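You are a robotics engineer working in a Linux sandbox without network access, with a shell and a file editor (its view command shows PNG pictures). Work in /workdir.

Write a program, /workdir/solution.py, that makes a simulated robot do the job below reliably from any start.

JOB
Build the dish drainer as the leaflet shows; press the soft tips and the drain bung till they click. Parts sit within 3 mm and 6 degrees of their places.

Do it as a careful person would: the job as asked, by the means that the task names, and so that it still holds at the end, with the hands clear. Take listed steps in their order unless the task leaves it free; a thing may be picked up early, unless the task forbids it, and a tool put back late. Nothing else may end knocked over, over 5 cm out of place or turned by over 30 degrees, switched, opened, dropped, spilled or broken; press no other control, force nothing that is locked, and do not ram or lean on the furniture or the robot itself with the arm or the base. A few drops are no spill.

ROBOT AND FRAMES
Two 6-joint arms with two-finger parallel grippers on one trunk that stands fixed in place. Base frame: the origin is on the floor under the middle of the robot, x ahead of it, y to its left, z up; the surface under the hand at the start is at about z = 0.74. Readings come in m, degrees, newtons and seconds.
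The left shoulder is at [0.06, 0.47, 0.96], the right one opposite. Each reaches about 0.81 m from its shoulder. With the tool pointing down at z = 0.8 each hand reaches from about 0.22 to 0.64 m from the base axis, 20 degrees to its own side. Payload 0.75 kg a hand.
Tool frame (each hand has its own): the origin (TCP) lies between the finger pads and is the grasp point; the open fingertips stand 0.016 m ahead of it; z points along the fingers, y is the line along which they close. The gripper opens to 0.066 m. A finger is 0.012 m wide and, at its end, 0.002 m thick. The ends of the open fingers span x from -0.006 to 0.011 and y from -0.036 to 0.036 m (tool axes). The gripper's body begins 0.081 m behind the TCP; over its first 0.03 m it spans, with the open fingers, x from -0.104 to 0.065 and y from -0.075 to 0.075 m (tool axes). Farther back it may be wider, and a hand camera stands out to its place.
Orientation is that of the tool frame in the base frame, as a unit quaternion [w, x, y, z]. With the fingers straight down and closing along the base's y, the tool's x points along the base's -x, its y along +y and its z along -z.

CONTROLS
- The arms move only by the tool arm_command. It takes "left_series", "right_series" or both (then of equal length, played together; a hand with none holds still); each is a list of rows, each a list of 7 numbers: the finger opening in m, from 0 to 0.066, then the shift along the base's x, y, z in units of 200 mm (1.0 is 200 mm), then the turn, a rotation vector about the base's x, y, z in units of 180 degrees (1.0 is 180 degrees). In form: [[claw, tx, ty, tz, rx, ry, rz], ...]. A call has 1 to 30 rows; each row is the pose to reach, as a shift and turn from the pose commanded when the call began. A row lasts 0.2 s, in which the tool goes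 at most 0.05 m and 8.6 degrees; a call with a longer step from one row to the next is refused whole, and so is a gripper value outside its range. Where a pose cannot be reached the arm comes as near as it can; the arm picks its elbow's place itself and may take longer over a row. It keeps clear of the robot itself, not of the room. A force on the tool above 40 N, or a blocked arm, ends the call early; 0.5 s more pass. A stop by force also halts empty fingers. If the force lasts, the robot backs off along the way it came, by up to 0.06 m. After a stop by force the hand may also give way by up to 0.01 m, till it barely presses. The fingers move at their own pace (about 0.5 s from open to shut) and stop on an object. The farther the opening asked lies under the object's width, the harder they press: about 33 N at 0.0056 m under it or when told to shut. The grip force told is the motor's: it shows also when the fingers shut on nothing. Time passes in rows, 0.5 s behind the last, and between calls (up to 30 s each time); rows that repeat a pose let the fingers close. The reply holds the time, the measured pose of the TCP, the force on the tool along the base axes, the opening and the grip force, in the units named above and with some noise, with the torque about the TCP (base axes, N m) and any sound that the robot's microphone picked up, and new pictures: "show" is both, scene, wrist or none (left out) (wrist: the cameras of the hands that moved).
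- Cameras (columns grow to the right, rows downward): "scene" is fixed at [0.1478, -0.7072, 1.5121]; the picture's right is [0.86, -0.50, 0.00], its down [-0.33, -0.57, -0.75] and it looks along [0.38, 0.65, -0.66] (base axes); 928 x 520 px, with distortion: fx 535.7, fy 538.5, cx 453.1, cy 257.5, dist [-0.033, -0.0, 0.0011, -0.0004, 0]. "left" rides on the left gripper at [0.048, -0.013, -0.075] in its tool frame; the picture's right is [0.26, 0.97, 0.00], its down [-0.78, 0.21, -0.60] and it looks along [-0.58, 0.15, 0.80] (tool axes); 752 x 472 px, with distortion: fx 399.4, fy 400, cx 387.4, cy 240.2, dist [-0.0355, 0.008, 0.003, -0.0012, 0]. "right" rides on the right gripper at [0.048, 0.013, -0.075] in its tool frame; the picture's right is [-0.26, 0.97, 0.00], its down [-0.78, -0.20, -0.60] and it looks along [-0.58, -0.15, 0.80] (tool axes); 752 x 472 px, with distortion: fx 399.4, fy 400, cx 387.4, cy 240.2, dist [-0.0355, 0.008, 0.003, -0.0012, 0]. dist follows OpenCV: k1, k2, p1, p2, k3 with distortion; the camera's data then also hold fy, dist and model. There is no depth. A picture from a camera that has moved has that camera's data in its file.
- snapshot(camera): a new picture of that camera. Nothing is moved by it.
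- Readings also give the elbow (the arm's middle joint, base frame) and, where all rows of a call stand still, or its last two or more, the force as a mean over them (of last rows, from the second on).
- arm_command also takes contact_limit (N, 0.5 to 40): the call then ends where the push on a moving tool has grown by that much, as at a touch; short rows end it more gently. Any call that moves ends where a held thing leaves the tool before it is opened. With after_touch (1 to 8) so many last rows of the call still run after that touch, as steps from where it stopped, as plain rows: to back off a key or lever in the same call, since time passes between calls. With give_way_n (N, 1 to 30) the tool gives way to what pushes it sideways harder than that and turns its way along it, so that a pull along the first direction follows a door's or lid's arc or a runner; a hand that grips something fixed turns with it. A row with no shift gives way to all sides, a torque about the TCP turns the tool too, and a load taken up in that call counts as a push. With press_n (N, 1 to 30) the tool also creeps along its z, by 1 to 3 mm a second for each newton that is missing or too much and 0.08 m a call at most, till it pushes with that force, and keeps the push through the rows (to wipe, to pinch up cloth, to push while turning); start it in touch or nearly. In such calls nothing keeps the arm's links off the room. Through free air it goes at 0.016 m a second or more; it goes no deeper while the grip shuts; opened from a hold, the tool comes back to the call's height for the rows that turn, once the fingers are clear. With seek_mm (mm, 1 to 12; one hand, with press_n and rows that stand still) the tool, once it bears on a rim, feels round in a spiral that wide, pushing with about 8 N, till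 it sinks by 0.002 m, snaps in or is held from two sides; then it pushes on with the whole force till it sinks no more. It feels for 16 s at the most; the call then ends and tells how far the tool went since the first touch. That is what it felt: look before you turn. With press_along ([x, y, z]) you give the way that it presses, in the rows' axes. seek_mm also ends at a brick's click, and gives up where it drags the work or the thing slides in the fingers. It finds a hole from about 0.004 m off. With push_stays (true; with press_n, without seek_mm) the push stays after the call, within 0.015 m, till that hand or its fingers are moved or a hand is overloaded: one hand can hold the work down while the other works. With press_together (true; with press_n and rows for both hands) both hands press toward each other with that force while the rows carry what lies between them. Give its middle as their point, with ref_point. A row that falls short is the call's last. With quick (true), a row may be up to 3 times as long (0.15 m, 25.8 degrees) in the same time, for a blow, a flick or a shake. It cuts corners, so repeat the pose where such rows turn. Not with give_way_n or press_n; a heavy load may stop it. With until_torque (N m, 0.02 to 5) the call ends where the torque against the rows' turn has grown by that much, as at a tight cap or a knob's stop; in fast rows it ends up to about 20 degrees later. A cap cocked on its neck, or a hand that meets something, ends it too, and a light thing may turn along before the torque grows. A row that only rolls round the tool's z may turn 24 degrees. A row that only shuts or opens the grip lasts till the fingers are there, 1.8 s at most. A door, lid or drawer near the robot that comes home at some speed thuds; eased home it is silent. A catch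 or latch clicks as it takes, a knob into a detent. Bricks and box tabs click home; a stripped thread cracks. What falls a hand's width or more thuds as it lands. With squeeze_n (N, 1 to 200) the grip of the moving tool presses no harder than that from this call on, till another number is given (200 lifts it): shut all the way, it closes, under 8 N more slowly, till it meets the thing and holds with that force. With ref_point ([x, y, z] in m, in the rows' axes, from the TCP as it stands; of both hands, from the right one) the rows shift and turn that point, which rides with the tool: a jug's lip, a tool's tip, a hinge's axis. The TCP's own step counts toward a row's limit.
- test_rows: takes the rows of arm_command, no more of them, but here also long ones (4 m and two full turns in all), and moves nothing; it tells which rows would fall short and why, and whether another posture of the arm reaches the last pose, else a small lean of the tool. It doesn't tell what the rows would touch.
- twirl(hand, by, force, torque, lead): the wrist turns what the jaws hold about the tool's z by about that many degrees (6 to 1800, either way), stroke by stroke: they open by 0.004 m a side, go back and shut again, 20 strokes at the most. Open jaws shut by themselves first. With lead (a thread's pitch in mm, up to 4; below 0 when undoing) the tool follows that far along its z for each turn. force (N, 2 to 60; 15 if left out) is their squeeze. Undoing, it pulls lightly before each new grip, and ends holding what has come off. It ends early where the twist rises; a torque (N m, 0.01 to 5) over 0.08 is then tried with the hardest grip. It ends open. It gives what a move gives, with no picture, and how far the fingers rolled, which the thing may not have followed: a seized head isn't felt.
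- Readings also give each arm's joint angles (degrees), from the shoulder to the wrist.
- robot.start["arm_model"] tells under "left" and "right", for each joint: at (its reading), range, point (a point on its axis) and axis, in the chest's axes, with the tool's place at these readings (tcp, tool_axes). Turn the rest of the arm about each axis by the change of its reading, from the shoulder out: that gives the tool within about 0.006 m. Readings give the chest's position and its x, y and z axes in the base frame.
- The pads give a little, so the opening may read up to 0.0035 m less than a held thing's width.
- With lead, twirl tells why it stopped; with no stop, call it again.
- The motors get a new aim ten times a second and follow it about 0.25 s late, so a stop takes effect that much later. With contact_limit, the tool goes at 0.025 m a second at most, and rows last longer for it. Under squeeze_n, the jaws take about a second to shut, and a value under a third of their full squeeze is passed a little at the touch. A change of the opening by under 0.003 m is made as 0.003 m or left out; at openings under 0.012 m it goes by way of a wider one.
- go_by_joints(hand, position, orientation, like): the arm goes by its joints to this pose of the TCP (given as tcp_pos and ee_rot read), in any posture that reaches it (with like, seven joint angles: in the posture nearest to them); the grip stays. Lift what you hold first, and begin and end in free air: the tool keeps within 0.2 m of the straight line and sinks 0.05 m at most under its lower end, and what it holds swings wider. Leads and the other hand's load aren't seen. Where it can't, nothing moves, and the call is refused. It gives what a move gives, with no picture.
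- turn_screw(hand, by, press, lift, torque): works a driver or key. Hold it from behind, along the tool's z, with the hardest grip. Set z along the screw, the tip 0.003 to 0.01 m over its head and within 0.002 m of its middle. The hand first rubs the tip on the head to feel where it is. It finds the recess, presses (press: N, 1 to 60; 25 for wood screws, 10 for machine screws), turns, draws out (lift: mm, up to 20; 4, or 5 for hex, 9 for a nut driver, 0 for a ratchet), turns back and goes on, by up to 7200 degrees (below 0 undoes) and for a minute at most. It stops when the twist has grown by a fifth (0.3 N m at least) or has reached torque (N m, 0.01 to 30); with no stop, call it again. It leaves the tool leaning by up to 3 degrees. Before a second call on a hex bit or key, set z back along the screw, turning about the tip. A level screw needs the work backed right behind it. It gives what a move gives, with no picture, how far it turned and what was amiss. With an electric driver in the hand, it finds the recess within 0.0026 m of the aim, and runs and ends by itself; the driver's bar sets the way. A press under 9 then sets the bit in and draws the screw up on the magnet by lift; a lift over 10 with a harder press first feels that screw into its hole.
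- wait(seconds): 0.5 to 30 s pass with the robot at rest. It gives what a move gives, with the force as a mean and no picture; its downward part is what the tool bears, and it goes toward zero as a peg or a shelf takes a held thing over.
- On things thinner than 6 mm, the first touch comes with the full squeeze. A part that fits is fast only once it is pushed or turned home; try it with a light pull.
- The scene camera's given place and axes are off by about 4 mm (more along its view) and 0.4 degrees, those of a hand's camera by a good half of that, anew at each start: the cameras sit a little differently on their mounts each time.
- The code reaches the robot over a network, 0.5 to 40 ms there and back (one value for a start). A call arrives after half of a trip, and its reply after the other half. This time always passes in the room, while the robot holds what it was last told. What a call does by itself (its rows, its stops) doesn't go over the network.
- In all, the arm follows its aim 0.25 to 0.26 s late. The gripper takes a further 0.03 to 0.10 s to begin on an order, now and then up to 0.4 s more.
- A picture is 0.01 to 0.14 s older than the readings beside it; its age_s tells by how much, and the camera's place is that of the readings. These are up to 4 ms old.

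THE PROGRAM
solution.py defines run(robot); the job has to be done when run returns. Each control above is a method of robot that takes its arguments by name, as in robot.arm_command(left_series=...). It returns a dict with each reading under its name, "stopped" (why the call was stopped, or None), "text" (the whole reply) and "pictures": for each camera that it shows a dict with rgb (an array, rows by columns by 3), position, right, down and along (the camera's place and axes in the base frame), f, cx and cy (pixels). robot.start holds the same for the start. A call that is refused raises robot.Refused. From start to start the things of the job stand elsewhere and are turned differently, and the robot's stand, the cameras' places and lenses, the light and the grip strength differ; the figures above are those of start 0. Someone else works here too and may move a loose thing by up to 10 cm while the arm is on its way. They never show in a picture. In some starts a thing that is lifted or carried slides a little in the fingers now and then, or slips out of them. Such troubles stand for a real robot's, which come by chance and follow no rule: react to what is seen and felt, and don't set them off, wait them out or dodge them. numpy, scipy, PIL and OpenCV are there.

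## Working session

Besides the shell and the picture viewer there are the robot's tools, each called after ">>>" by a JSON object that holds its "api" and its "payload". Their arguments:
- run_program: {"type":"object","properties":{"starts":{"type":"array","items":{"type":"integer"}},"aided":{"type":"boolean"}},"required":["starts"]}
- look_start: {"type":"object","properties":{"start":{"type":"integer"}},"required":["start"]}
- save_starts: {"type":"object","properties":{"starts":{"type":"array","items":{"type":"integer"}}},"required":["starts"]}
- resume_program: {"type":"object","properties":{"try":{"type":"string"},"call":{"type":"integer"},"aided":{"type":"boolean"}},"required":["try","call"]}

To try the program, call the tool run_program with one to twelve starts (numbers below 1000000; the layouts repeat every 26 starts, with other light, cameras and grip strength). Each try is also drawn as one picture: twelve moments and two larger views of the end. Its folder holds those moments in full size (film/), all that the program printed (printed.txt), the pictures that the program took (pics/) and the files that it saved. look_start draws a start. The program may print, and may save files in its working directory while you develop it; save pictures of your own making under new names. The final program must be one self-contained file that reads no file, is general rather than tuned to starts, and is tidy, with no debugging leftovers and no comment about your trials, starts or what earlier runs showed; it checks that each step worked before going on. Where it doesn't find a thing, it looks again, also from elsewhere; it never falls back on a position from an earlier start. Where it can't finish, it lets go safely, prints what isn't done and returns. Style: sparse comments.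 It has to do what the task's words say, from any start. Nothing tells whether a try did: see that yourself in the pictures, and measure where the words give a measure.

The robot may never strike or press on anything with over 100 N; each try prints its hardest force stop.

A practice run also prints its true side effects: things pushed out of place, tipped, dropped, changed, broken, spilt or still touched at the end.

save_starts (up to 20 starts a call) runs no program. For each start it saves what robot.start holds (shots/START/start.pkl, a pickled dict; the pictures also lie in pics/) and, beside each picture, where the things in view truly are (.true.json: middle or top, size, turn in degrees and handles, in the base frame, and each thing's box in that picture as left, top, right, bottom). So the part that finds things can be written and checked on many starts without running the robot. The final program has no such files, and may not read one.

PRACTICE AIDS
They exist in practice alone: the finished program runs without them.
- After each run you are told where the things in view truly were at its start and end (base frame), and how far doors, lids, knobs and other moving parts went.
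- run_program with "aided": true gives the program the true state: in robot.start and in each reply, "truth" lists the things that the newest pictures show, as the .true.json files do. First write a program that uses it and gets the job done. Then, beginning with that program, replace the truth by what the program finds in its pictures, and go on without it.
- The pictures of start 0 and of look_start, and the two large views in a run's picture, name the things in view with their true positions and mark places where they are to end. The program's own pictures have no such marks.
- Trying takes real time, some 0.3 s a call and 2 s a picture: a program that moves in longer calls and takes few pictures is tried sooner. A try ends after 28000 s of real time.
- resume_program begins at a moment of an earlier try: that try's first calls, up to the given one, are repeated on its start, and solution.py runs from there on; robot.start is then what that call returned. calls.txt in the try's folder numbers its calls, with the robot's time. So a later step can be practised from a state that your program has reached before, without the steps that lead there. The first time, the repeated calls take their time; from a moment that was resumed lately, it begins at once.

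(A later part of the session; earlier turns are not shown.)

```bash
cd /workdir && cat src/d_arm.py src/h_look.py
```

```text
# ---------------------------------------------------------------- arms

UPPER_ARM, FOREARM, WRIST = np.array([.05955, 0, .3]), .3, .1997
LOW, HIGH = np.array([-170, -95, 24, -165, 8, -168]) * DEG, np.array([170, 68.5, 160, 165, 108, 168]) * DEG
STIFFNESS = np.array([43, 265, 227, 10, 37, 10.])
SAG = np.array([0, .149, .11, .7, .26, 0]) * DEG
SLACK, SLACK_PER_LOAD = np.array([.14, .33, .22, .13, .2, .15]) * DEG, np.array([0, .09, .035, 0, 0, 0]) * DEG
WIDE = .066
FINGER = np.array([wedge((-1.6, 8.4, 0, 2.2, 16.7), (-22, 21, 0, 27, -40)), wedge((-26, 29, 4, 27, -40), (-26, 29, 6, 27, -72))])
PALM = np.array([corners(low, high) for low, high in (
    ((-23, -76, -102), (22, 76, -72)), ((-38, -40, -104), (31, 40, -73)), ((-118, -30, -137), (-30, 30, -94)),
    ((-30, -30, -225), (30, 30, -100)))]) * MM
LINK = .036


def frames(q):
    """The hand's pose and each joint's place and axis, in the shoulder's frame."""
    R, turned = np.eye(3), []
    for joint, axis in enumerate((2, 1, 1, 2, 1, 2)):
        R = R @ about(axis, q[..., joint])
        turned.append(R)
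    elbow = turned[1] @ UPPER_ARM
    wrist = elbow + turned[2][..., 2] * FOREARM
    return (pose(wrist + R[..., 2] * WRIST, R), np.stack([0 * elbow, 0 * elbow, elbow, wrist, wrist, wrist], -2),
            np.stack([M[..., axis] for M, axis in zip(turned, (2, 1, 1, 2, 1, 2))], -2))


def joints_for(T):
    """Joint angles, elbow up, for hand poses in the shoulder's frame; NaN where they are out of reach."""
    wrist = T[..., :3, 3] - T[..., :3, 2] * WRIST
    r, upper, bend = np.hypot(wrist[..., 0], wrist[..., 1]), norm(UPPER_ARM), np.arctan2(UPPER_ARM[0], UPPER_ARM[2])
    c = (r * r + wrist[..., 2] ** 2 - upper ** 2 - FOREARM ** 2) / (2 * upper * FOREARM)
    b = np.where(np.abs(c) < 1, np.arccos(np.clip(c, -1, 1)), np.nan)
    q1 = np.arctan2(wrist[..., 1], wrist[..., 0])
    q2 = np.arctan2(r, wrist[..., 2]) - np.arctan2(FOREARM * np.sin(b), upper + FOREARM * c) - bend
    M = np.swapaxes(rot_z(q1) @ rot_y(q2 + b + bend), -1, -2) @ T[..., :3, :3]
    return np.stack([q1, q2, b + bend, np.arctan2(M[..., 1, 2], M[..., 0, 2]), np.arccos(np.clip(M[..., 2, 2], -1, 1)),
                     np.arctan2(M[..., 2, 1], -M[..., 2, 0])], -1)


def leeway(q):
    """How far the joints are from their nearest limit; negative where they are past it or out of reach."""
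    return np.nan_to_num(np.minimum(q - LOW, HIGH - q).min(-1), nan=-1.)


def jacobian(q):
    T, places, spindles = frames(q)
    return np.vstack([np.cross(spindles, T[:3, 3] - places).T, spindles.T])


def loads(q):
    """Torque of the arm's own weight on each joint."""
    T, places, spindles = frames(q)
    elbow, wrist = places[..., 2, :], places[..., 3, :]
    torque = 0
    for middle, mass, joints in ((elbow / 2, 1., 2), ((elbow + wrist) / 2, 1.2, 3), (wrist + T[..., :3, 2] * .09, .9, 5)):
        torque = torque - 9.81 * mass * np.cross(spindles, middle[..., None, :] - places)[..., 2] * (np.arange(6) < joints)
    return torque


def aims_for(q, move, bias=np.zeros((2, 6))):
    """What the soft joints must be told so that they arrive at q by this move."""
    load, way = loads(q), np.clip(move / (.05 * DEG), -1, 1)
    return q - SAG * load + (SLACK + SLACK_PER_LOAD * np.abs(load)) * way + (bias[0] * (1 - way) + bias[1] * (1 + way)) / 2


def rows_between(a, b):
    """How many rows at top speed the hand needs from joint angles a to b."""
    T = frames(np.linspace(a, b, 7))[0]
    turning = np.arccos(np.clip(((T[1:, ..., :3, :3] * T[:-1, ..., :3, :3]).sum((-1, -2)) - 1) / 2, -1, 1))
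    return np.maximum(norm(np.diff(T[..., :3, 3], axis=0), axis=-1) / .046, turning / .14).max(0) * 6


def camera_mount(side):
    R = np.array([[.256 * side, -.7757, -.5769], [.9667, .2053 * side, .1529 * side], [0, -.5968, .8024]])
    return pose([.0477, -.0126 * side, -.0748], nearest_rotation(R))


@functools.lru_cache(256)
def gripper(opening, side=0):
    """The gripper's solids and points on their edges, in the hand's frame. Without a side there is room for either camera."""
    finger = FINGER + EY * opening / 2
    fingers = np.concatenate([finger, finger * [1, -1, 1]])
    camera = [corners((30, -25, -96), (65, 25, -70)) * MM]
    if side:
        camera = [moved(camera_mount(side), corners((-9, -9, -18), (9, 9, 1)) * MM), corners((30, -20 * side, -96), (48, 0, -78)) * MM]
    body = np.concatenate([PALM, camera])
    return np.concatenate([fingers, body]), np.vstack([skin(fingers[::2], .014), skin(fingers[1::2], .03), skin(body, .04)])


def finger_edges(width):
    out = []
    for s in (1, -1):
        def at(*v):
            return (np.array(v) * MM + EY * width / 2) * [1, s, 1]
        for a, b, outward in ((at(8.39, 2.07, 16.68), at(19.04, 24.74, -36), [1, s, 1]),
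                              (at(-1.58, 0, 16.68), at(-21.34, 5.44, -40), [-1, -.3 * s, 0])):
            out.append(line(a + (b - a) * .03, a + (b - a) * .8, outward, LIT, 1, step=.0012))
        out.append(line(at(-.6, 0, 16.68), at(7.4, 0, 16.68), [0, -s, .3], LIT, 1, step=.0006))
    return np.vstack(out)


def least_width(width):
    """The least opening that is read while the fingers hold a thing of this width."""
    return max(min(width, .02) * .55 - .0025, width - .02, .0003)


class Arm:
    """One arm. Its true base, joint zeros and camera mount are worked out from what its camera sees."""

    def __init__(self, robot, name):
        self.robot, self.name, self.side = robot, name, 1 if name == 'left' else -1
        s = self.side
        self.shoulder = np.add(robot.start['chest position'], robot.start['arm_model'][name]['point'][1])
        self.mount = self.nominal = camera_mount(s)
        self.zero, self.base = np.zeros(6), None
        self.errors, self.sightings, self.finger_fit = np.zeros(18), [], None
        self.prior = np.diag(1 / np.r_[[.012] * 3, np.array([.7, .7, .7, .8, .8, .8, 2.2, 2.2, 2.2]) * DEG,
                                       [.002] * 3, [.25 * DEG] * 3] ** 2)
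        self.cov = np.linalg.inv(self.prior)
        self.opening, self.held, self.grip, self.grip_info, self.grip_width = WIDE, None, None, None, 0
        self.park, self.aside = np.array([[5 * s, -25, 115, 0, 80, 0], [5 if s > 0 else -60, -22, 118, 0, 80, 0]]) * DEG
        self.read(robot.start)
        self.aim, self.bias, self.clicked = aims_for(self.q, 0), np.zeros((2, 6)), False
        self.synced, self.partner = False, None

    def read(self, reply):
        told = np.array(reply[self.name + '_joint angles'])[[0, 1, 3, 4, 5, 6]] * DEG
        q = told * [-self.side, 1, 1, -self.side, 1, -self.side]
        R = Rotation.from_quat(np.roll(reply[self.name + '_ee_rot'], -1)).as_matrix()
        miss = offset(pose(reply[self.name + '_tcp_pos'] - self.shoulder, R), frames(q)[0])
        w = np.repeat([1 / 1e-4, 1 / 1.5e-3], 3)
        self.q = q + np.linalg.lstsq(np.vstack([jacobian(q) * w[:, None], np.eye(6) / 8e-4]), np.r_[miss * w, np.zeros(6)], rcond=None)[0]
        self.width, self.time = reply[self.name + '_width'], reply['time']
        self.carry()

    def carry(self):
        if self.held:
            self.held.T = self.hand() @ self.grip

    def doubt_grip(self):
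        """The pads fix the part across them, but it may slide and turn between them."""
        self.grip_info = taken_at(spread([.002, .0008, .002], np.array([2, 5, 2]) * DEG), EZ * .008 - self.grip[:3, 3])

    def hold(self, fit):
        """Takes a fit of the held part for true, if it is a good one."""
        if fit.share > .45:
            self.grip, self.grip_info = fit.T, softened(np.linalg.inv(fit.cov), spread(.0007, .7 * DEG))
            self.carry()
        return fit.share > .45

    def hand(self, q=None):
        return self.base @ frames((self.q if q is None else q) + self.zero)[0]

    def solve(self, T):
        return joints_for(inverse(self.base) @ T) - self.zero

    def bones(self, q):
        """Places of the shoulder, elbow and wrist."""
        return moved(self.base, frames(q + self.zero)[1][..., 1:4, :])

    def solids(self, q=None, opening=None):
        q = self.q if q is None else q
        opening = round(self.width if opening is None else opening, 3)
        P = self.bones(q)
        across = np.cross(P[1] - P[0], P[2] - P[1])
        links = [moved(pose(a, axes(b - a, across)), corners([-LINK] * 3, (LINK, LINK, norm(b - a) + LINK / 2))) for a, b in zip(P, P[1:])]
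        return np.concatenate([moved(self.hand(q), gripper(opening)[0]), links])

    def place(self, kit):
        self.base = self.rough_base = inverse(kit) @ pose(self.shoulder)

    def camera(self, q):
        """The camera's pose and how it moves with the 18 errors."""
        T, places, spindles = frames(q + self.zero)
        T, places, spindles = self.base @ T, moved(self.base, places), spindles @ self.base[:3, :3].T
        C = T @ self.mount
        places, spindles = np.vstack([np.tile(self.base[:3, 3], (3, 1)), places]), np.vstack([np.eye(3), spindles])
        J = np.zeros((6, 18))
        J[:3, :3], J[:3, 3:12], J[3:, 3:12] = np.eye(3), np.cross(spindles, C[:3, 3] - places).T, spindles.T
        J[:3, 12:15] = J[3:, 15:] = T[:3, :3]
        return C, J

    def calibrate(self):
        """Fits the errors to the sightings so far; those near in time and posture count most."""
        self.sightings = self.sightings[:8] + self.sightings[8:][-22:]
        for _ in range(2 if len(self.sightings) > 8 else 4):
            H, g = self.prior.copy(), -self.prior @ self.errors
            if self.finger_fit:
                W = softened(self.finger_fit.info, spread(.15 * MM, .08 * DEG))
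                H[12:, 12:] += W
                g[12:] += W @ offset(self.finger_fit.T, self.mount)
            for age, (q, T, info) in enumerate(self.sightings[::-1]):
                C, J = self.camera(q)
                doubt = .12 + min(.4, norm(q - self.sightings[-1][0])) + .012 * age
                W, r = softened(info, spread(doubt * MM, .17 * doubt * DEG)), offset(T, C)
                W = W / (1 + r @ W @ r / 40) if len(self.sightings) > 4 else W
                H += J.T @ W @ J
                g += J.T @ W @ r
            self.cov = np.linalg.inv(H)
            self.errors = self.errors + self.cov @ g
            self.base, self.zero = nudged(self.rough_base, self.errors[:6]), self.errors[6:12]
            self.mount = nudged(self.nominal, self.errors[12:])
        self.carry()

    def fit_fingers(self, pic):
        kept, pic.T = pic.T, self.nominal
        fit = fit_camera(pic, finger_edges(self.width), spread(.002, .22 * DEG), (30, 24, 16, 10, 6, 4, 3, 2), self.mount, .06)
        pic.T = kept
        if fit.share > .45 and (not self.finger_fit or fit.support > self.finger_fit.support):
            self.finger_fit = fit
            self.calibrate()

    def send(self, aims, **options):
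        """Plays joint aims, one for each row; too long steps are split."""
        aims = np.vstack([self.aim, aims])
        counts = np.ceil(rows_between(aims[:-1], aims[1:]) * .95 + 1e-6).astype(int)
        aims = np.vstack([np.linspace(a, b, n + 1)[1:] for a, b, n in zip(aims, aims[1:], counts)])
        for first in range(0, len(aims), 30):
            start, piece = frames(self.aim)[0], aims[first:first + 30]
            rows = [np.r_[self.opening, offset(T, start) / np.repeat([.2, np.pi], 3)].tolist() for T in frames(piece)[0]]
            reply = self.robot.arm_command(**{self.name + '_series': rows}, **(options if first + 30 >= len(aims) else {}))
            self.read(reply)
            self.aim = piece[-1]
            for sound in re.findall('snap|click|pop', str(reply.get('heard'))):
                self.clicked = sound != 'pop'
            if reply['stopped'] or 'out of reach' in reply['text']:
                for arm in (self, self.partner) if reply['stopped'] else (self,):  # later rows count from where the arm is
                    arm.read(reply)
                    arm.aim, arm.synced = arm.q, False
                return dict(reply, stopped=reply['stopped'] or 'a pose is out of reach')
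        return reply

    def sync(self):
        """Tells the arm a pose outright, so that it is known what later rows count from."""
        aim = aims_for(self.q, 0)
        T = frames(aim)[0]
        with contextlib.suppress(self.robot.Refused):
            self.read(self.robot.go_by_joints(hand=self.name, position=(T[:3, 3] + self.shoulder).tolist(),
                                              orientation=np.roll(Rotation.from_matrix(T[:3, :3]).as_quat(), 1).tolist()))
            self.aim, self.synced = aim, True

    def follow(self, path, pace=1., free=True, **options):
        """Goes from one set of joint angles to the next and eases to a halt. Free moves teach it the joints' friction."""
        aims = []
        for a, b in zip([self.q] + path, path):
            steps = np.linspace(0, 1, int(rows_between(a, b) / pace) + 2)
            if b is path[-1]:
                steps = np.r_[steps[:-1], 1 - steps[1] * np.array([.4, .1] if len(steps) > 2 else []), 1, 1]
            aims.append(aims_for(a + np.outer(steps, b - a), b - a, self.bias))
        reply = self.send(np.vstack(aims), **options)
        if reply['stopped']:
            raise Trouble(f'the {self.name} arm was stopped: {reply["stopped"]}')
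        note('   arrived', norm(offset(self.hand(), self.hand(b))[:3]) * 1e3, norm(offset(self.hand(), self.hand(b))[3:]) / DEG)  #D
        if norm(offset(self.hand(), self.hand(b))[:3]) > .02:
            self.aim, self.synced = self.q, False
            raise Trouble(f'the {self.name} arm did not arrive')
        if free:
            self.learn(self.q - a, b - a)
        return reply

    def learn(self, made, meant):
        spare = np.clip(self.aim - aims_for(self.q, meant), -.6 * DEG, .6 * DEG)
        for joint in np.nonzero((np.abs(meant) > .05 * DEG) | (np.abs(made) > .05 * DEG))[0]:
            way = int(meant[joint] > 0)
            self.bias[way, joint] += .3 * (spare[joint] - self.bias[way, joint])

    def reach(self, T):
        q = self.solve(T)
        if leeway(q) < -3 * DEG or np.abs(q - self.q).max() > 1.2:
            raise Trouble(f'the {self.name} arm cannot reach on')
        return q

    def slide(self, T, pace=.25, free=True, **options):
        """Takes the hand to the pose T in a straight line."""
        start = self.hand()
        way = offset(T, start)
        steps = np.linspace(0, 1, int(max(norm(way[:3]) / .046, norm(way[3:]) / .14) / pace) + 2)
        steps = np.r_[steps[:-1], [1 - steps[1] / 3] * (len(steps) > 2), 1]
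        self.reach(T)
        Q = np.array([self.reach(nudged(start, way * s)) for s in steps])
        meant = np.gradient(Q, steps, axis=0)
        reply = self.send(aims_for(Q, meant, self.bias)[np.r_[:len(Q), -1]], **options)
        if reply['stopped']:
            raise Trouble(f'the {self.name} arm was stopped: {reply["stopped"]}')
        trace(self.name, free, Q[0], Q[-1], meant[-1], self.aim, self.q, self.bias.copy())  #D
< truncated lines 289-425 >
...self.arms:
            if norm(arm.q - arm.aside) > .1:
                self.travel(arm, arm.aside)

    def travel(self, arm, q, berth=.012, asking=2, **options):
        """Goes to the joint angles q. The other arm is asked to make way, and may ask this one in its turn."""
        room, other = self.room, arm.partner
        if not arm.synced:
            arm.sync()
        opening = arm.width if arm.held else arm.opening
        ask = (asking == 1 if other.held else asking > 0) and norm(other.q - other.park) > .2
        blocked = ask and room.clearance(arm, q[None], opening)[0] < min(.014, room.clearance(arm, q[None], opening, other=NOBODY)[0])
        path, pace = None if blocked else room.path(arm, q, opening, berth=berth), 1.
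        if path is None and ask:
            self.travel(other, other.park, asking=asking - 1)
            path = room.path(arm, q, opening, berth=berth)
        if path is None:
            path = room.path(arm, q, opening, scatter=25, berth=berth)
        if path is None:
            path, pace = room.path(arm, q, opening, .005, 25, berth=0), .5
        if path is None:
            raise Trouble(f'the {arm.name} arm finds no free way')
        note('  travel', arm.name, len(path), pace, q / DEG)  #D
        return arm.follow(path, pace, **options)

    def keep(self, pic):
        pic.hands = {arm: arm.hand() for arm in self.arms}
        for old in self.pictures[:-2]:
            old.layers.clear()
        self.pictures = self.pictures[-13:] + [pic]
        record(self, pic)  #D
        return pic

    def overview(self):
        """A picture of the fixed camera, placed by the tray."""
        self.stand_aside()
        pic = Picture(self.robot.snapshot(camera='scene')['pictures']['scene']).seen_from(self.kit)
        pic.cover(np.concatenate([arm.solids() for arm in self.arms]))
        pic.hide(self.room.things())
        pic.T = fit_camera(pic, kit_edges(pic.eye), spread(.004, .3 * DEG), (6, 4, 3, 2)).T
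        return self.keep(pic)

    def look(self, arm, q=None, opening=None):
        """Takes a picture with this arm's camera, at the joint angles q if given, and learns from it where the camera is."""
        if q is None:
            reply = arm.send([arm.aim], show='wrist') if opening in (None, arm.opening) else arm.open(opening, show='wrist')
        elif arm.held or arm.opening == WIDE:
            reply = self.travel(arm, q, show='wrist')
        else:
            self.travel(arm, q)
            reply = arm.open(WIDE, show='wrist')
        other = arm.partner
        other.read(reply)
        pic = Picture(reply['pictures'][arm.name])
        if len(arm.sightings) < 5 and arm.width > .06:
            arm.fit_fingers(pic)
        pic.T, J = arm.camera(arm.q)
        pic.cover(np.concatenate([arm.solids()[:4], other.solids(), [self.room.leaflet]]))
        pic.hide(self.room.things())
        cov = 2 * J @ arm.cov @ J.T + np.linalg.inv(spread(.0004, .07 * DEG))
        E, prior = kit_edges(pic.eye), np.linalg.inv(cov)
        doubt = pic.f[0] * np.sqrt(np.trace(cov[3:, 3:]) / 3 + np.trace(cov[:3, :3]) / 3 / .25 ** 2)
        starts = [None]
        if doubt > 2.5:
            rolls = np.arange(-4, 5) * 1.5 * DEG if doubt > 10 else [0.]
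            starts += [pic.T @ pose(R=turn([d[1] / 430, -d[0] / 430, 0]) @ rot_z(-roll))
                       for d, roll in search_picture(pic, E[pic.shows(E[:, :3])], int(min(66, 3.5 * doubt + 6)), rolls, 3)]
        fit = max((fit_camera(pic, E, prior, (7, 5, 3, 2) if doubt > 2.5 else (5, 3, 2), T) for T in starts), key=lambda fit: fit.support)
        note('  look', arm.name, 'doubt %.1f share %.2f support %.0f' % (doubt, fit.share, fit.support), offset(fit.T, pic.T) * UNITS)  #D
        if fit.share > .45 and fit.support > (20 if doubt < 5 else 60):
            arm.sightings.append((arm.q, fit.T, fit.info))
            arm.calibrate()
            pic.T = arm.camera(arm.q)[0]
        return self.keep(pic)

    def viewpoint(self, arm, P, distance, pitch, unlike=(), without=(), other=None, reserved=NOBODY):
        """Joint angles from which the camera sees the points P well, from about this far and this steeply, and
        not along the directions in unlike. The reserved solids are room that the other arm is going to need."""
        room, middle = self.room, P.mean(0)
        other = arm.partner.solids() if other is None else other
        bearing, steep, far = grid(np.arange(0, 360, 15) * DEG, np.array([15, 27, 40, 55, 70, 85]) * DEG, (1, 1.25, 1.6, 2.1))
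        rays = np.c_[np.cos(steep) * np.cos(bearing), np.cos(steep) * np.sin(bearing), -np.sin(steep)]
        eyes = middle - rays * (distance * far)[:, None]
        R = axes(rays, np.cross(EZ, rays))[:, None] @ rot_z(np.arange(0, 360, 20) * DEG) @ rot_x(-.2)
        Q = arm.solve(pose(eyes[:, None], R) @ inverse(arm.mount))
        cost = np.where(leeway(Q) > 3 * DEG, np.abs(strain(Q)) + .15 * norm(Q - arm.q, axis=2), np.inf)
        own = 1.5 * np.log(far) + np.abs(steep - pitch * DEG) + sum(1.7 * np.abs(rays @ unit(way)) ** 2.5 for way in unlike)
        usable = np.nonzero(cost.min(1) < np.inf)[0]
        B, screens = np.vstack([room.fixed, room.things(*without)]), np.concatenate([other, [room.leaflet]])
        for point in P:
            D, sight = B[:, :3] - point, eyes[usable] - point
            near = norm(D, axis=1) > B[:, 3] + .001
            along = unit(sight) @ D[near].T
            behind = ((along > 0) & (along * along > (D[near] ** 2).sum(1) - B[near, 3] ** 2)).any(1)
            own[usable] += 4 / len(P) * (behind | (struck(screens, point, sight, .001) < 1))
        cost += own[:, None]
        order = np.argsort(cost, None)[:min(900, (cost < np.inf).sum())]
        taken = np.concatenate([reserved, other])
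        for piece in np.array_split(Q.reshape(-1, 6)[order], 15):
            clear = room.clearance(arm, piece, arm.width if arm.held else WIDE, other=taken) > .016 if len(piece) else []
            if any(clear):
                return piece[np.argmax(clear)]
        return None

    def calibrate(self, arm):
        """Views of the tray from several sides show the arm's errors."""
        for bearing, tilt, roll in ((-45, 0, 0), (-10, 15, 40), (-80, 20, -50), (-50, 35, 70), (-45, 20, 0), (-20, 10, -30), (-60, 10, 20)):
            R = rot_z(bearing * arm.side * DEG) @ rot_y(np.pi - tilt * DEG) @ rot_z(roll * arm.side * DEG)
            sights = arm.mount[:3, 3] + np.outer(np.arange(.36 if not arm.sightings else .28, .46, .02), arm.mount[:3, :3] @ unit([0, -.15, 1]))
            Q = arm.solve(pose(EZ * FLOOR - sights @ R.T, R))
            Q = Q[leeway(Q) > 0]
            Q = Q[self.room.clearance(arm, Q, WIDE, other=NOBODY) > .015] if len(Q) else Q
            if len(arm.sightings) < 4 and len(Q):
                self.look(arm, Q[0])
        if len(arm.sightings) < 3:
            raise Trouble(f'the {arm.name} camera cannot make out the tray')

    def sweep(self, arm, places, pitch=75, unlike=()):
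        """Pictures from high up of these places."""
        pics = []
        for x, y in places:
            q = self.viewpoint(arm, np.array([[x, y, .02]]), .34, pitch, unlike, other=NOBODY)
            if q is not None:
                pics.append(self.look(arm, q))
        return pics

    def screen(self, pics, *without):
        B = np.vstack([self.room.fixed, self.room.things(*without)])
        for pic in pics:
            pic.hide(B)
        return pics

    def ranked(self, part, fits):
        """The fits, the best first; one that puts the part inside other things loses credit."""
        for fit in fits:
            fit.share -= 40 * max(self.room.intrusion(part, fit.T) - .004, 0)
        return sorted(fits, key=lambda fit: -fit.merit)

    def spot(self, part, pics):
        """Looks for a part in these pictures: where it was before, then by its colour or else round about."""
        shape, found = part.shape, []
        self.screen(pics, part)
        for T in part.former:
            fit = refit_jolted(nearest_pictures(pics, moved(T, shape.middle), 3), shape, T)
            found += [fit] if fit.share > max(shape.credible, .6) and fit.support > 300 * shape.size else []
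        last = [moved(T, shape.middle) for T in part.former[:1]]
        places = hints(pics, shape, 10) if shape.tint else [under(P + d, BOARD) for P in last for d in sorted(disc(.101, .05), key=norm)]
        places = sorted(places, key=lambda place: any(norm(place - P) > .2 for P in last))[:5 if shape.tint else None]
        for way, place in [(examine, place) for place in places] + [(examine_propped, place) for place in places[:2] if shape.size > .03]:
            if any(fit.share > shape.credible + .15 for fit in found):
                break
            seen = nearest_pictures(pics, place, 3)
            fit = next(iter(self.ranked(part, way(seen, shape, place, max(.7 * shape.size, .008)))), None) if seen else None
            note('  spot', shape.name, way.__name__, place * 1e3, len(seen), fit and (moved(fit.T, shape.middle) * 1e3, fit.T[:3, 2], '%.2f %.0f' % (fit.share, fit.support)))  #D
            if fit and fit.share > shape.credible - .05 and fit.support > 300 * shape.size * (.4 if len(seen) < 2 else 1):
                found.append(fit)
        if found:
            fit = max(found, key=lambda fit: fit.share)
            part.T, part.info, part.sure = fit.T, softened(np.linalg.inv(fit.cov), spread(.002, 5 * DEG)), False
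        note('found', shape.name, None if part.T is None else (part.middle * 1e3, part.T[:3, 2]))  #D
        return bool(found)

    def find(self, part, start=0):
        """Searches for a lost part in ever wider rounds, with the hands high up."""
        near = moved(part.former[0], part.shape.middle) if part.former else np.zeros(3)
        for arm in self.arms:
            if norm(arm.q - arm.park) > .1:
                self.travel(arm, arm.park)
        pics, self.room.wary = [], True
        try:
            for stage in range(start, 3):
                arm = self.watcher(near)
                if stage == 0:
                    pics += self.sweep(arm, [near[:2]], 85)
                    pics += self.sweep(arm, [near[:2]], 50, [pic.eye - near for pic in pics])
                else:
                    pics = pics[-4:] + [self.overview()]
                    for arm in [arm] if stage == 1 else [arm for arm in self.arms if not arm.held]:
                        places = near[:2] + SIDES[:, :2] * .1 if stage == 1 else np.c_[tuple(grid((-.24, .12), (.05, .27, .5)))] * [1, arm.side]
                        pics += self.sweep(arm, places, 60)
                        self.travel(arm, arm.park)
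                if self.spot(part, pics):
                    return True
            return False
        finally:
            self.room.wary = False

    def absent(self, part, pic):
        """Whether this picture shows that the part is not where it should be."""
        if norm(part.middle - pic.eye) > .4 or not pic.open_at(pic.project(part.middle), np.array(.016), 15):
            return False
        fit = refit(self.screen([pic], part), part.shape, part.T, spread(.003, 6 * DEG), disc(.006, .002), enough=.25)
        if fit.share < .4 and fit.missed > 3: note('  absent?', part.shape.name, '%.2f %.1f' % (fit.share, fit.missed))  #D
        return fit.share < .25 and fit.missed > 300 * part.shape.size + 2

    def watcher(self, place):
        """The free arm that is nearest to a place."""
        return min((arm for arm in self.arms if not arm.held), key=lambda arm: norm(arm.base[:2, 3] - place[:2]))

    def inspect(self, part):
        """Close views from different sides, till it is clear how the part lies."""
        shape, arm, pics = part.shape, self.watcher(part.middle), []
        for _ in range(4):
            P = moved(part.T, shape.solid[::len(shape.solid) // 6 + 1, :3])
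            q = self.viewpoint(arm, P, .14 + 1.3 * shape.size, 55, [pic.eye - part.middle for pic in pics], [part], NOBODY)
            if q is None:
                break
            pics.append(self.look(arm, q))
            if len(pics) < 2:
                continue
            fits = examine(self.screen(pics, part), shape, part.middle, .008 + .1 * shape.size)
            fits.append(refit_jolted(pics, shape, part.T @ pose(2 * shape.middle, rot_x(np.pi))))
            fits = [refit_jolted(pics, shape, part.T)] + self.ranked(part, fits)
            fit = max(fits, key=lambda fit: fit.merit)
            rival = max([f.share for f in fits if angle(f.T[:3, 2], fit.T[:3, 2]) > .6], default=0)
            ribs = shape.ribs(pics, fit.T) if shape.name == 'teal cup' else 1
            note('  inspect', shape.name, moved(fit.T, shape.middle) * 1e3, fit.T[:3, 2], 'share %.2f rival %.2f' % (fit.share, rival), ribs)  #D
            part.T, part.info = fit.T @ pose(R=rot_z(np.pi / 2 * (ribs < 0))), softened(np.linalg.inv(fit.cov), spread(.0006, .7 * DEG))
            part.T = max(part.T, shape.set_down(part.T), key=lambda T: T[2, 3])
            part.sure = fit.share > shape.credible and not self.absent(part, pics[-1])
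            if not part.sure:
                break
            if fit.share > rival + .1 and abs(ribs) > .3:
                break
        return part.sure

    def confirm(self, part, pics):
        """Refines a part's pose by these pictures; False if they show that it is not there."""
        part.info = softened(part.info, spread(.0007, 1 * DEG))
        if part.seat:
            part.seat.steady(part)
        fit = refit(self.screen(pics, part), part.shape, part.T, part.info, disc(.002 if part.seat else .008, .0015))
        note('  confirm', part.shape.name, 'share %.2f support %.0f' % (fit.share, fit.support), offset(fit.T, part.T) * UNITS)  #D
        if fit.share > .45:
            part.T, part.info = fit.T, softened(fit.info + part.info, spread(.0003, .3 * DEG))
        return fit.share > .45 or fit.missed < 6

    def measure(self, arm, pics, slid=True):
        """The fit of the part in this hand, in the hand's frame. If it may have slid, it is searched for between the pads."""
        shape = arm.held.shape.squeezed(arm.grip[1, :3], arm.width)
        own = [pic.seen_from(pic.hands[arm]) for pic in self.screen(pics, arm.held)]
        pinch = EZ * .008
        near = np.outer(np.arange(-40, 41, 5) * DEG, EY)[:, None] + shape.rolls(moved(inverse(arm.grip), pinch)) @ arm.grip[:3, :3].T
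        for shifts, turns in ((disc(.014, .002), near.reshape(-1, 3)), (disc(.03, .003), np.outer(np.arange(-180, 180, 8) * DEG, EY))):
            fit = refit(own, shape, arm.grip, arm.grip_info, shifts[:, [0, 2, 1]], turns, pinch, .72 if slid else 0)
            if fit.share > (.45 if norm(offset(fit.T, arm.grip)[:3]) < .006 else .72) or len(pics) < 2:
                break
        note('  measure', shape.name, len(pics), 'share %.2f support %.0f' % (fit.share, fit.support), offset(fit.T, arm.grip) * UNITS, np.sqrt(np.diag(fit.cov))[:3] * 1e3)  #D
        return fit
```

```bash
cd /workdir && sed -n 280,330p src/d_arm.py && sed -n 1,110p src/h_look.py
```

```text
        steps = np.linspace(0, 1, int(max(norm(way[:3]) / .046, norm(way[3:]) / .14) / pace) + 2)
        steps = np.r_[steps[:-1], [1 - steps[1] / 3] * (len(steps) > 2), 1]
        self.reach(T)
        Q = np.array([self.reach(nudged(start, way * s)) for s in steps])
        meant = np.gradient(Q, steps, axis=0)
        reply = self.send(aims_for(Q, meant, self.bias)[np.r_[:len(Q), -1]], **options)
        if reply['stopped']:
            raise Trouble(f'the {self.name} arm was stopped: {reply["stopped"]}')
        trace(self.name, free, Q[0], Q[-1], meant[-1], self.aim, self.q, self.bias.copy())  #D
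        if free:
            self.learn(self.q - Q[0], meant[-1])
        return reply

    def settle(self, T, point=np.zeros(3), within=.0008, height=.6):
        """Brings the hand to the pose T till this point of it is near enough to its place; height weighs the error in z."""
        for _ in range(4):
            miss = moved(self.hand(), point) - moved(T, point)
            note('   settle', miss * 1e3)  #D
            if norm(miss * [1, 1, height]) < within:
                break
            self.slide(T)

    def softness(self):
        """How far the hand gives upward for each newton."""
        return (jacobian(self.q)[2] ** 2 / STIFFNESS).sum()

    def lean(self, T, force):
        """Goes to the pose T and bears straight down with this further force on what holds against it."""
        q = self.reach(T)
        aim = aims_for(q, q - self.q, self.bias) + jacobian(q)[:3].T @ (-EZ * force) / STIFFNESS
        rows = 2 + int(norm(T[:3, 3] - self.hand()[:3, 3]) / .008)
        return self.send(np.linspace(self.aim, aim, rows + 1)[np.r_[1:rows + 1, rows]])

    def ease(self):
        """Stops leaning."""
        self.send([aims_for(self.q, 0, self.bias)] * 2)

    def open(self, opening, **options):
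        self.opening = min(opening, WIDE)
        return self.send([self.aim] * 3, **options)


# ---------------------------------------------------------------- looking

def tinted(pic, shape, P):
    """Whether the picture shows the part's colour at these points."""
    kind, least = shape.tint
    layer = pic.layer(kind)
    return pic.sample(layer, pic.project(P)[None])[0] > np.median(layer[::8, ::8]) + least


def hints(pics, shape, count):
    """Places where the pictures show the part's colour and nothing known, the likeliest first."""
    cell = min(shape.core / 2, .005)
    xs, ys = np.arange(1.5 * shape.size - .345, .3, cell), np.arange(shape.size - .6, .6 - shape.size, cell)
    P = np.c_[tuple(grid(xs, ys, [0]))]
    P[:, 2] = ground(P) + 1.6 * shape.core
    votes, looks = np.zeros(len(P)), np.full(len(P), .4)
    for pic in pics:
        bare = np.nonzero(pic.open_at(pic.project(P), np.where(pic.local(P)[:, 2] > .05, 8, 0)))[0]
        for piece in np.array_split(bare, len(bare) // 30000 + 1) if len(bare) else []:
            votes[piece] += tinted(pic, shape, P[piece])
        looks[bare] += 1
    score = cv2.GaussianBlur((votes / looks).reshape(len(xs), -1), (0, 0), .6 * shape.core / cell).ravel()
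    out = []
    while len(out) < count and score.max() > .2:
        out.append(P[score.argmax()])
        score[norm(P - out[-1], axis=1) < shape.size + shape.core] = 0
    return out


def nearest_pictures(pics, place, count):
    return sorted((pic for pic in pics if pic.shows(place + np.outer([0, .01], EZ), 8).any()), key=lambda pic: norm(pic.eye - place))[:count]


def examine(pics, shape, place, radius):
    """Fits of the part as it may rest near this place."""
    step = max(.002, radius / 8)
    turning = np.clip(2.2 * step / shape.size, 10 * DEG, 30 * DEG)
    prior = spread([.01, .01, .002], np.array([7, 7, 20]) * DEG)
    fits = []
    for rest in shape.rests:
        starts = search(pics, shape, pose(place) @ shape.yaws(rest, turning), disc(radius, step), 3)
        fits += [Fit(pics, shape.edges, T, prior) for T in starts]
        if shape.core > .01 and max(fit.share for fit in fits) < .7 and rest is shape.rests[0]:
            tipped = np.concatenate([pose(place, turn(o * a * DEG)) @ shape.yaws(rest, 15 * DEG) for o in SIDES for a in (10, 20)])
            fits += [Fit(pics, shape.edges, T, spread(.01, 7 * DEG)) for T in search(pics, shape, tipped, disc(radius, step), 5)]
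        if shape.core > .01 and max(fit.share for fit in fits) > .7:
            break
    return fits


def examine_propped(pics, shape, place, radius):
    """Fits of the part as it may lie near this place on top of other things, turned in any way."""
    turns = Rotation.from_quat(np.random.default_rng(len(pics)).normal(size=(3000, 4))).as_matrix()
    poses = shape.set_down(pose(place, turns) @ pose(-shape.middle))
    poses = poses[np.argsort(moved(poses, shape.middle)[:, 2])[:1200]]
    shifts = (disc(radius, radius / 7)[:, None] + np.outer([0, .007, .014], EZ)).reshape(-1, 3)
    return [Fit(pics, shape.edges, T, spread(.01, 10 * DEG), (12, 8, 5, 3, 2)) for T in search(pics, shape, poses, shifts, 12, False, 50)]


def refit(pics, shape, T, prior, shifts, turns=(np.zeros(3),), pivot=None, enough=.72):
    """Fits a part that should be at T; where that fits badly, these shifts and turns are searched as well."""
    fit = Fit(pics, shape.edges, T, prior)
    if fit.share < enough:
        pivot = moved(T, shape.middle) if pivot is None else pivot
        poses = [pose(pivot, turn(v)) @ pose(-pivot) @ T for v in turns]
        for start in search(pics, shape, poses, shifts, 3, False):
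            other = Fit(pics, shape.edges, start, prior)
            if other.merit > fit.merit + .15 * (fit.support + fit.missed):
                fit = other
    return fit


def refit_jolted(pics, shape, T):
    """Fits a part that was at T and may have been knocked askew."""
    turns = np.vstack([np.zeros(3), SIDES * 5, SIDES * 10]) + np.outer([0, -8, 8] if len(shape.spins) < 24 else [0], EZ)[:, None]
    return refit(pics, shape, T, spread(.008, 9 * DEG), disc(.007, .002), turns.reshape(-1, 3) * DEG, T[:3, 3])


class Scout:
    """Moves the arms about, takes pictures and keeps track of where things are."""

    def __init__(self, robot):
        self.robot, self.pictures = robot, []
        self.arms = left, right = Arm(robot, 'left'), Arm(robot, 'right')
        left.partner, right.partner = right, left
        scene = Picture(robot.start['pictures']['scene'])
        self.kit = find_kit(scene)
        if self.kit is None:
            self.settle_in(pose((.5, 0, TABLE)))
            scene = Picture(robot.snapshot(camera='scene')['pictures']['scene'])
            self.kit = find_kit(scene)
        if self.kit is None:
            raise Trouble('the tray is not to be seen')
        self.settle_in(self.kit)

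    def settle_in(self, kit):
        self.room = Room(self.arms, kit, np.array(self.robot.start['pictures']['scene']['position']))
        for arm in self.arms:
            arm.place(kit)
            arm.fit_fingers(Picture(self.robot.start['pictures'][arm.name]))
        self.stand_aside()

    def stand_aside(self):
        for arm in self.arms:
            if norm(arm.q - arm.aside) > .1:
                self.travel(arm, arm.aside)

    def travel(self, arm, q, berth=.012, asking=2, **options):
```

```bash
cd /workdir && cat src/j_job.py
```

```text
# ---------------------------------------------------------------- the job

MOST_KNOCKS, MOST_SECONDS = 4, 3600


class Job(Builder):
    def __init__(self, robot):
        super().__init__(robot)
        peg, hoop, tip = Peg(), Hoop(), Tip()
        bung, teal, white, tips = Part(Bung()), Part(Cup(True)), Part(Cup(False)), [Part(tip) for _ in range(4)]
        pegs = [Part(peg, pose(under(holder, BOARD))) for holder in PEG_HOLDERS]
        hoops = [Part(hoop, pose(under(pair, BOARD))) for pair in HOOP_HOLDERS.reshape(-1, 2, 3)[::-1]]
        self.divider = Part(Divider(), pose(under(DIVIDER_HOLDER, BOARD)))
        self.holder = Seat("the divider's holder", [self.divider], under(DIVIDER_HOLDER, BOARD), DIVIDER_HOLDER[2] - BOARD, 2)
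        self.loose, self.knocks = [teal] + tips + [bung, white], 0
        self.room.parts = pegs + hoops + [self.divider] + self.loose
        for part in pegs + hoops + [self.divider]:
            part.info, part.sure = spread([.0007, .0007, .0003], 1 * DEG), True
        posts = [Seat(f'peg {k + 1}', pegs, under(PEG_SOCKETS[k], FLOOR), .0194, 1.5) for k in (1, 2, 0, 3)]
        cups = [Seat(f'the {name} cup', [cup], CUP_SEATS[name], .011, .2) for name, cup in (('white', white), ('teal', teal))]
        self.seats = [Seat('the drain bung', [bung], under(DRAIN, FLOOR + .0005), .0055, .5, True), *posts,
                      *(Seat(f'the tip on {post.name}', tips, EZ * .087, .013, 1, True, post) for post in posts),
                      *(Seat(f'hoop {k + 1}', hoops, under(HOOP_SOCKETS[2 * k:2 * k + 2], FLOOR - .0005), .016, 3) for k in range(5, -1, -1)),
                      *cups, Seat('the divider', [self.divider], EZ * .0035, .0815, 1, base=cups[1])]

    def survey(self):
        room = self.room
        scene = self.overview()
        card = find_leaflet([scene])
        if card.share > .4:
            room.leaflet = moved(card.T, Leaflet().solid)
        scene.cover(np.concatenate([arm.solids() for arm in self.arms] + [[room.leaflet]]))
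        pics = [scene]
        for arm in self.arms:
            self.calibrate(arm)
            pics += self.sweep(arm, np.array([(-.16, .12), (.1, .16), (.1, .4), (-.14, .4)]) * [1, arm.side])
            self.travel(arm, arm.park)
        for part in self.loose:
            self.spot(part, pics)
        room.wary = False
        for part in self.loose:
            if part.T is None:
                self.find(part, 2)

    def locate(self, part):
        if part.T is not None and not part.sure and not self.inspect(part):
            part.lose()
        for stage in range(3):
            if part.T is not None or not self.find(part, stage):
                break
            if not self.inspect(part):
                part.T = None
        part.vain_searches = part.vain_searches + 1 if part.T is None else 0
        if part.T is None:
            raise Trouble(f'the {part.shape.name} is not to be found')

    def make_way(self, part):
        """Fetches a part from behind the tray if what is built before its turn would make it hard to get at."""
        seat = next(seat for seat in self.seats if part in seat.parts and not seat.part)
        now, built = self.room.parts, [Part(s.parts[0].shape, s.T) for s in self.seats[:self.seats.index(seat)]]
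        self.room.parts = built + self.loose + [self.divider]
        plan = Plan(self.room, part, seat)
        later = 0 if plan.pick() and plan.cost < 9 else plan.cost if plan.fetch() else np.inf
        self.room.parts = now
        plan.fetch()
        note('AHEAD', part.shape.name, later, plan.cost)  #D
        if later < 3.5:
            part.handy = part.T
        elif plan.cost <= later + .5:
            self.bring(part)

    def holding(self, part):
        return next((arm for arm in self.arms if arm.held is part), None)

    def bring(self, part, failures=0, clear=True):
        """Moves a part that is hard to get at to a free spot, or else first what is in the way to it."""
        self.locate(part)
        plan = Plan(self.room, part)
        how, cost = plan.fetch(), plan.cost + 1.5 * failures
        others = [other for other in self.loose + [self.divider] if other is not part and other.T is not None and not other.seat
                  and norm(other.middle - part.middle) < .2]
        for other in sorted(others, key=lambda other: norm(other.middle - part.middle))[:3] if clear and cost > 7 else []:
            if plan.fetch([other]) and plan.cost + 3.5 < cost:
                note('CLEAR', other.shape.name, cost, plan.cost)  #D
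                return self.lift_divider() if other is self.divider else self.bring(other, clear=False)
        if how is None:
            part.sure = False
            raise Trouble(f'the {part.shape.name} cannot be taken')
        arm, grasp, width, place = how
        note('FETCH', part.shape.name, arm.name, '%.1f' % cost, arm.solve(part.T @ grasp) / DEG, inverse(grasp)[:3, 2], grasp[:3, 3] * 1e3, width)  #D
        self.take(arm, part, grasp, width, SHORT, part.shape.approach)
        self.lay(arm, place, True)

    def lift_divider(self):
        """Gets the divider into the right hand, so that the left one can reach past its holder."""
        (left, right), part = self.arms, self.divider
        for _ in range(5):
            if right.held:
                return self.travel(right, right.park)
            if not left.held:
                self.locate(part)
            plan = Plan(self.room, part, self.holder)
            how = plan.passing(left, left.grip, left.grip_width, part.shape.costs)[1] if left.held else plan.pick()
            if how and left.held:
                self.hand_over(left, *how[1])
            elif how:
                self.take(how[0], part, *how[1:])
        raise Trouble('the divider cannot be taken out of the way')

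    def build(self, part, seat, failures=0):
        """Takes the part to the seat, with as many changes of grasp as that needs."""
        for _ in range(14):
            arm = self.holding(part)
            if not arm and self.holding(self.divider):
                if failures < 5 and part.shape.lays and norm((part.former[0] if part.T is None else part.T)[:3, 3] - DIVIDER_HOLDER) < .2:
                    self.lift_divider()
                    self.bring(part, clear=False)
                try:
                    self.build(self.divider, self.holder)
                finally:
                    self.divider.seat = None
                continue
            if not arm:
                self.empty_hands()
                self.locate(part)
                plan = Plan(self.room, part, seat)
                how = plan.pick()
                if how is None or plan.cost > 12 - failures and plan.fetch() and plan.cost < 4:
                    self.bring(part, failures)
                    continue
                note('PICK', part.shape.name, how[0].name, '%.1f' % plan.cost, how[0].solve(part.T @ how[1]) / DEG, inverse(how[1])[:3, 2], how[1][:3, 3] * 1e3)  #D
                self.take(how[0], part, *how[1:])
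                continue
            plan, other = Plan(self.room, part, seat), arm.partner
            kind, how = plan.onward(arm) or ('', None)
            note('NEXT', kind, '%.1f' % plan.cost)  #D
            if kind == 'lay':
                self.lay(arm, how)
            elif kind == 'pass':
                self.hand_over(arm, *how)
            elif kind != 'seat':
                self.put_away(arm)
            elif self.insert(arm, seat, how):
                if not self.is_home(part, seat, [self.look(other), self.look(arm)]):
                    part.seat = None
                    raise Trouble(f'the {part.shape.name} is not home')
                if isinstance(part.shape, Hoop):
                    self.straighten(arm, part)
                return
        raise Trouble(f'the {part.shape.name} does not get to its place')

    def hand_over(self, giver, q, grasp, width):
        """Passes the part on, unless it turns out to sit in the fingers otherwise than was planned for."""
        planned = giver.grip
        self.travel(giver, q)
        self.gauge(giver, .0008)
        if norm(offset(giver.grip, planned) / np.repeat([.005, 6 * DEG], 3)) < 1:
            self.take(giver.partner, giver.held, grasp, width)

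    def put_away(self, arm):
        """Sets the held part down on a free spot, in one of its resting poses if the grip allows."""
        plan, shape = Plan(self.room, arm.held), arm.held.shape
        for rests in (np.concatenate([rest @ shape.spins for rest in shape.rests]), None):
            place = plan.place_for(arm, inverse(arm.grip), arm.grip_width, plan.free_spots(), rests)
            if place is not None:
                return self.lay(arm, place, True)
        raise Trouble(f'there is no place for the {shape.name}')

    def empty_hands(self):
        for arm in self.arms:
            if arm.held:
                self.put_away(arm)

    def release(self, arm):
        """Lowers the held part where it is till it bears on something, and lets go."""
        part = arm.held
        try:
            arm.slide(raised(arm.hand(), part.shape.set_down(part.T)[2, 3] - part.T[2, 3]), .25, False, contact_limit=10)
        finally:
            self.let_go(arm)

    def recover(self):
        """After a mishap: sees which hands still hold something and takes them clear of the work."""
        for arm in self.arms:
            arm.ease()
            if arm.held:
                arm.open(0)
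                if arm.width < least_width(arm.grip_width):
                    arm.held.T = arm.held.shape.set_down(arm.held.T)
                    arm.held.lose()
                    arm.held = None
                    arm.open(arm.grip_width + PLAY)
            ways = [raised(arm.hand(), np.linspace(0, .04, 5))] + [backed(arm.hand(), np.linspace(0, .04, 5))] * (not arm.held)
            ways = [Q for Q in map(arm.solve, ways) if (leeway(Q) > -3 * DEG).all()]
            room = [self.room.clearance(arm, Q, arm.width) for Q in ways]
            if ways and room[0][0] < .004:
                arm.slide(arm.hand(ways[np.argmax([r.sum() for r in room])][-1]), .2, False)

    def attempt(self, action, *things):
        """Whether the action went through; if not, the hands are made ready for the next."""
        try:
            action(*things)
            return True
        except (Trouble, self.robot.Refused) as trouble:
            print('Trouble:', trouble)
            self.knocks += 'force' in str(trouble)
            note('TROUBLE', trouble); state(self)  #D
        if action != self.recover:
            self.attempt(self.recover)
        return False

    def fill(self, seat, failures):
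        for part in self.room.parts:
            if part.T is None and part.former and not part.vain_searches:
                self.attempt(self.locate, part)
        spare = sorted((part for part in seat.parts if not part.seat), key=lambda part: part.vain_searches > 1)
        held = [arm.held for arm in self.arms if arm.held in spare]
        if held and failures % 4 == 3 and held[0].shape.lays:
            self.empty_hands()
        for part in self.loose if seat is not self.seats[0] and not failures else []:
            behind = part.T is not None and part.middle[0] > TRAY_HALF[0] and abs(part.middle[1]) < .3
            if behind and not part.seat and part not in spare and part.handy is not part.T and not any(arm.held for arm in self.arms):
                self.attempt(self.make_way, part)
        self.build((held or spare[failures // 4 % len(spare):])[0], seat, failures)

    def review(self):
        """Looks the built parts over from all round; one that is not home counts as not built."""
        pics = []
        for arm in self.arms:
            for y in (.08, -.08):
                place = np.array([[0, y, .06]])
                q = self.viewpoint(arm, place, .26, 45, [pic.eye - place[0] for pic in pics[-1:]], other=NOBODY)
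                pics += [] if q is None else [self.look(arm, q)]
            self.travel(arm, arm.park)
        for seat in self.seats:
            part = seat.part
            if part and not self.is_home(part, seat, pics):
                part.seat, part.sure = None, False

    def work(self):
        """Fills the seats in the leaflet's order; one that fails time and again is left for the next round."""
        self.survey()
        for tries in (7, 4, 2):
            failures = dict.fromkeys(self.seats, 0)
            while due := [seat for seat in self.seats if not seat.part and failures[seat] < tries and (not seat.base or seat.base.part)]:
                if self.knocks > MOST_KNOCKS or max(arm.time for arm in self.arms) > MOST_SECONDS:
                    return
                note('=====', due[0].name); state(self)  #D
                self.attempt(self.fill, due[0], failures[due[0]])
                failures[due[0]] += 1
            self.attempt(self.empty_hands)
            self.attempt(self.review)
            if all(seat.part for seat in self.seats):
                break

    def finish(self):
        self.attempt(self.empty_hands)
        for arm in self.arms:
            if arm.held:
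                self.attempt(self.release, arm)
            self.attempt(self.travel, arm, arm.park)


def run(robot):
    robot = Rec(robot)  #D
    try:
        job = Job(robot)
    except (Trouble, robot.Refused) as trouble:
        print('Nothing is built:', trouble)
        return
    job.attempt(job.work)
    job.finish()
    undone = [seat.name for seat in job.seats if not seat.part]
    print('Not done: ' + ', '.join(undone) if undone else 'The dish drainer is built.')
    note('END', undone, 'cpu', time.process_time())  #D
```

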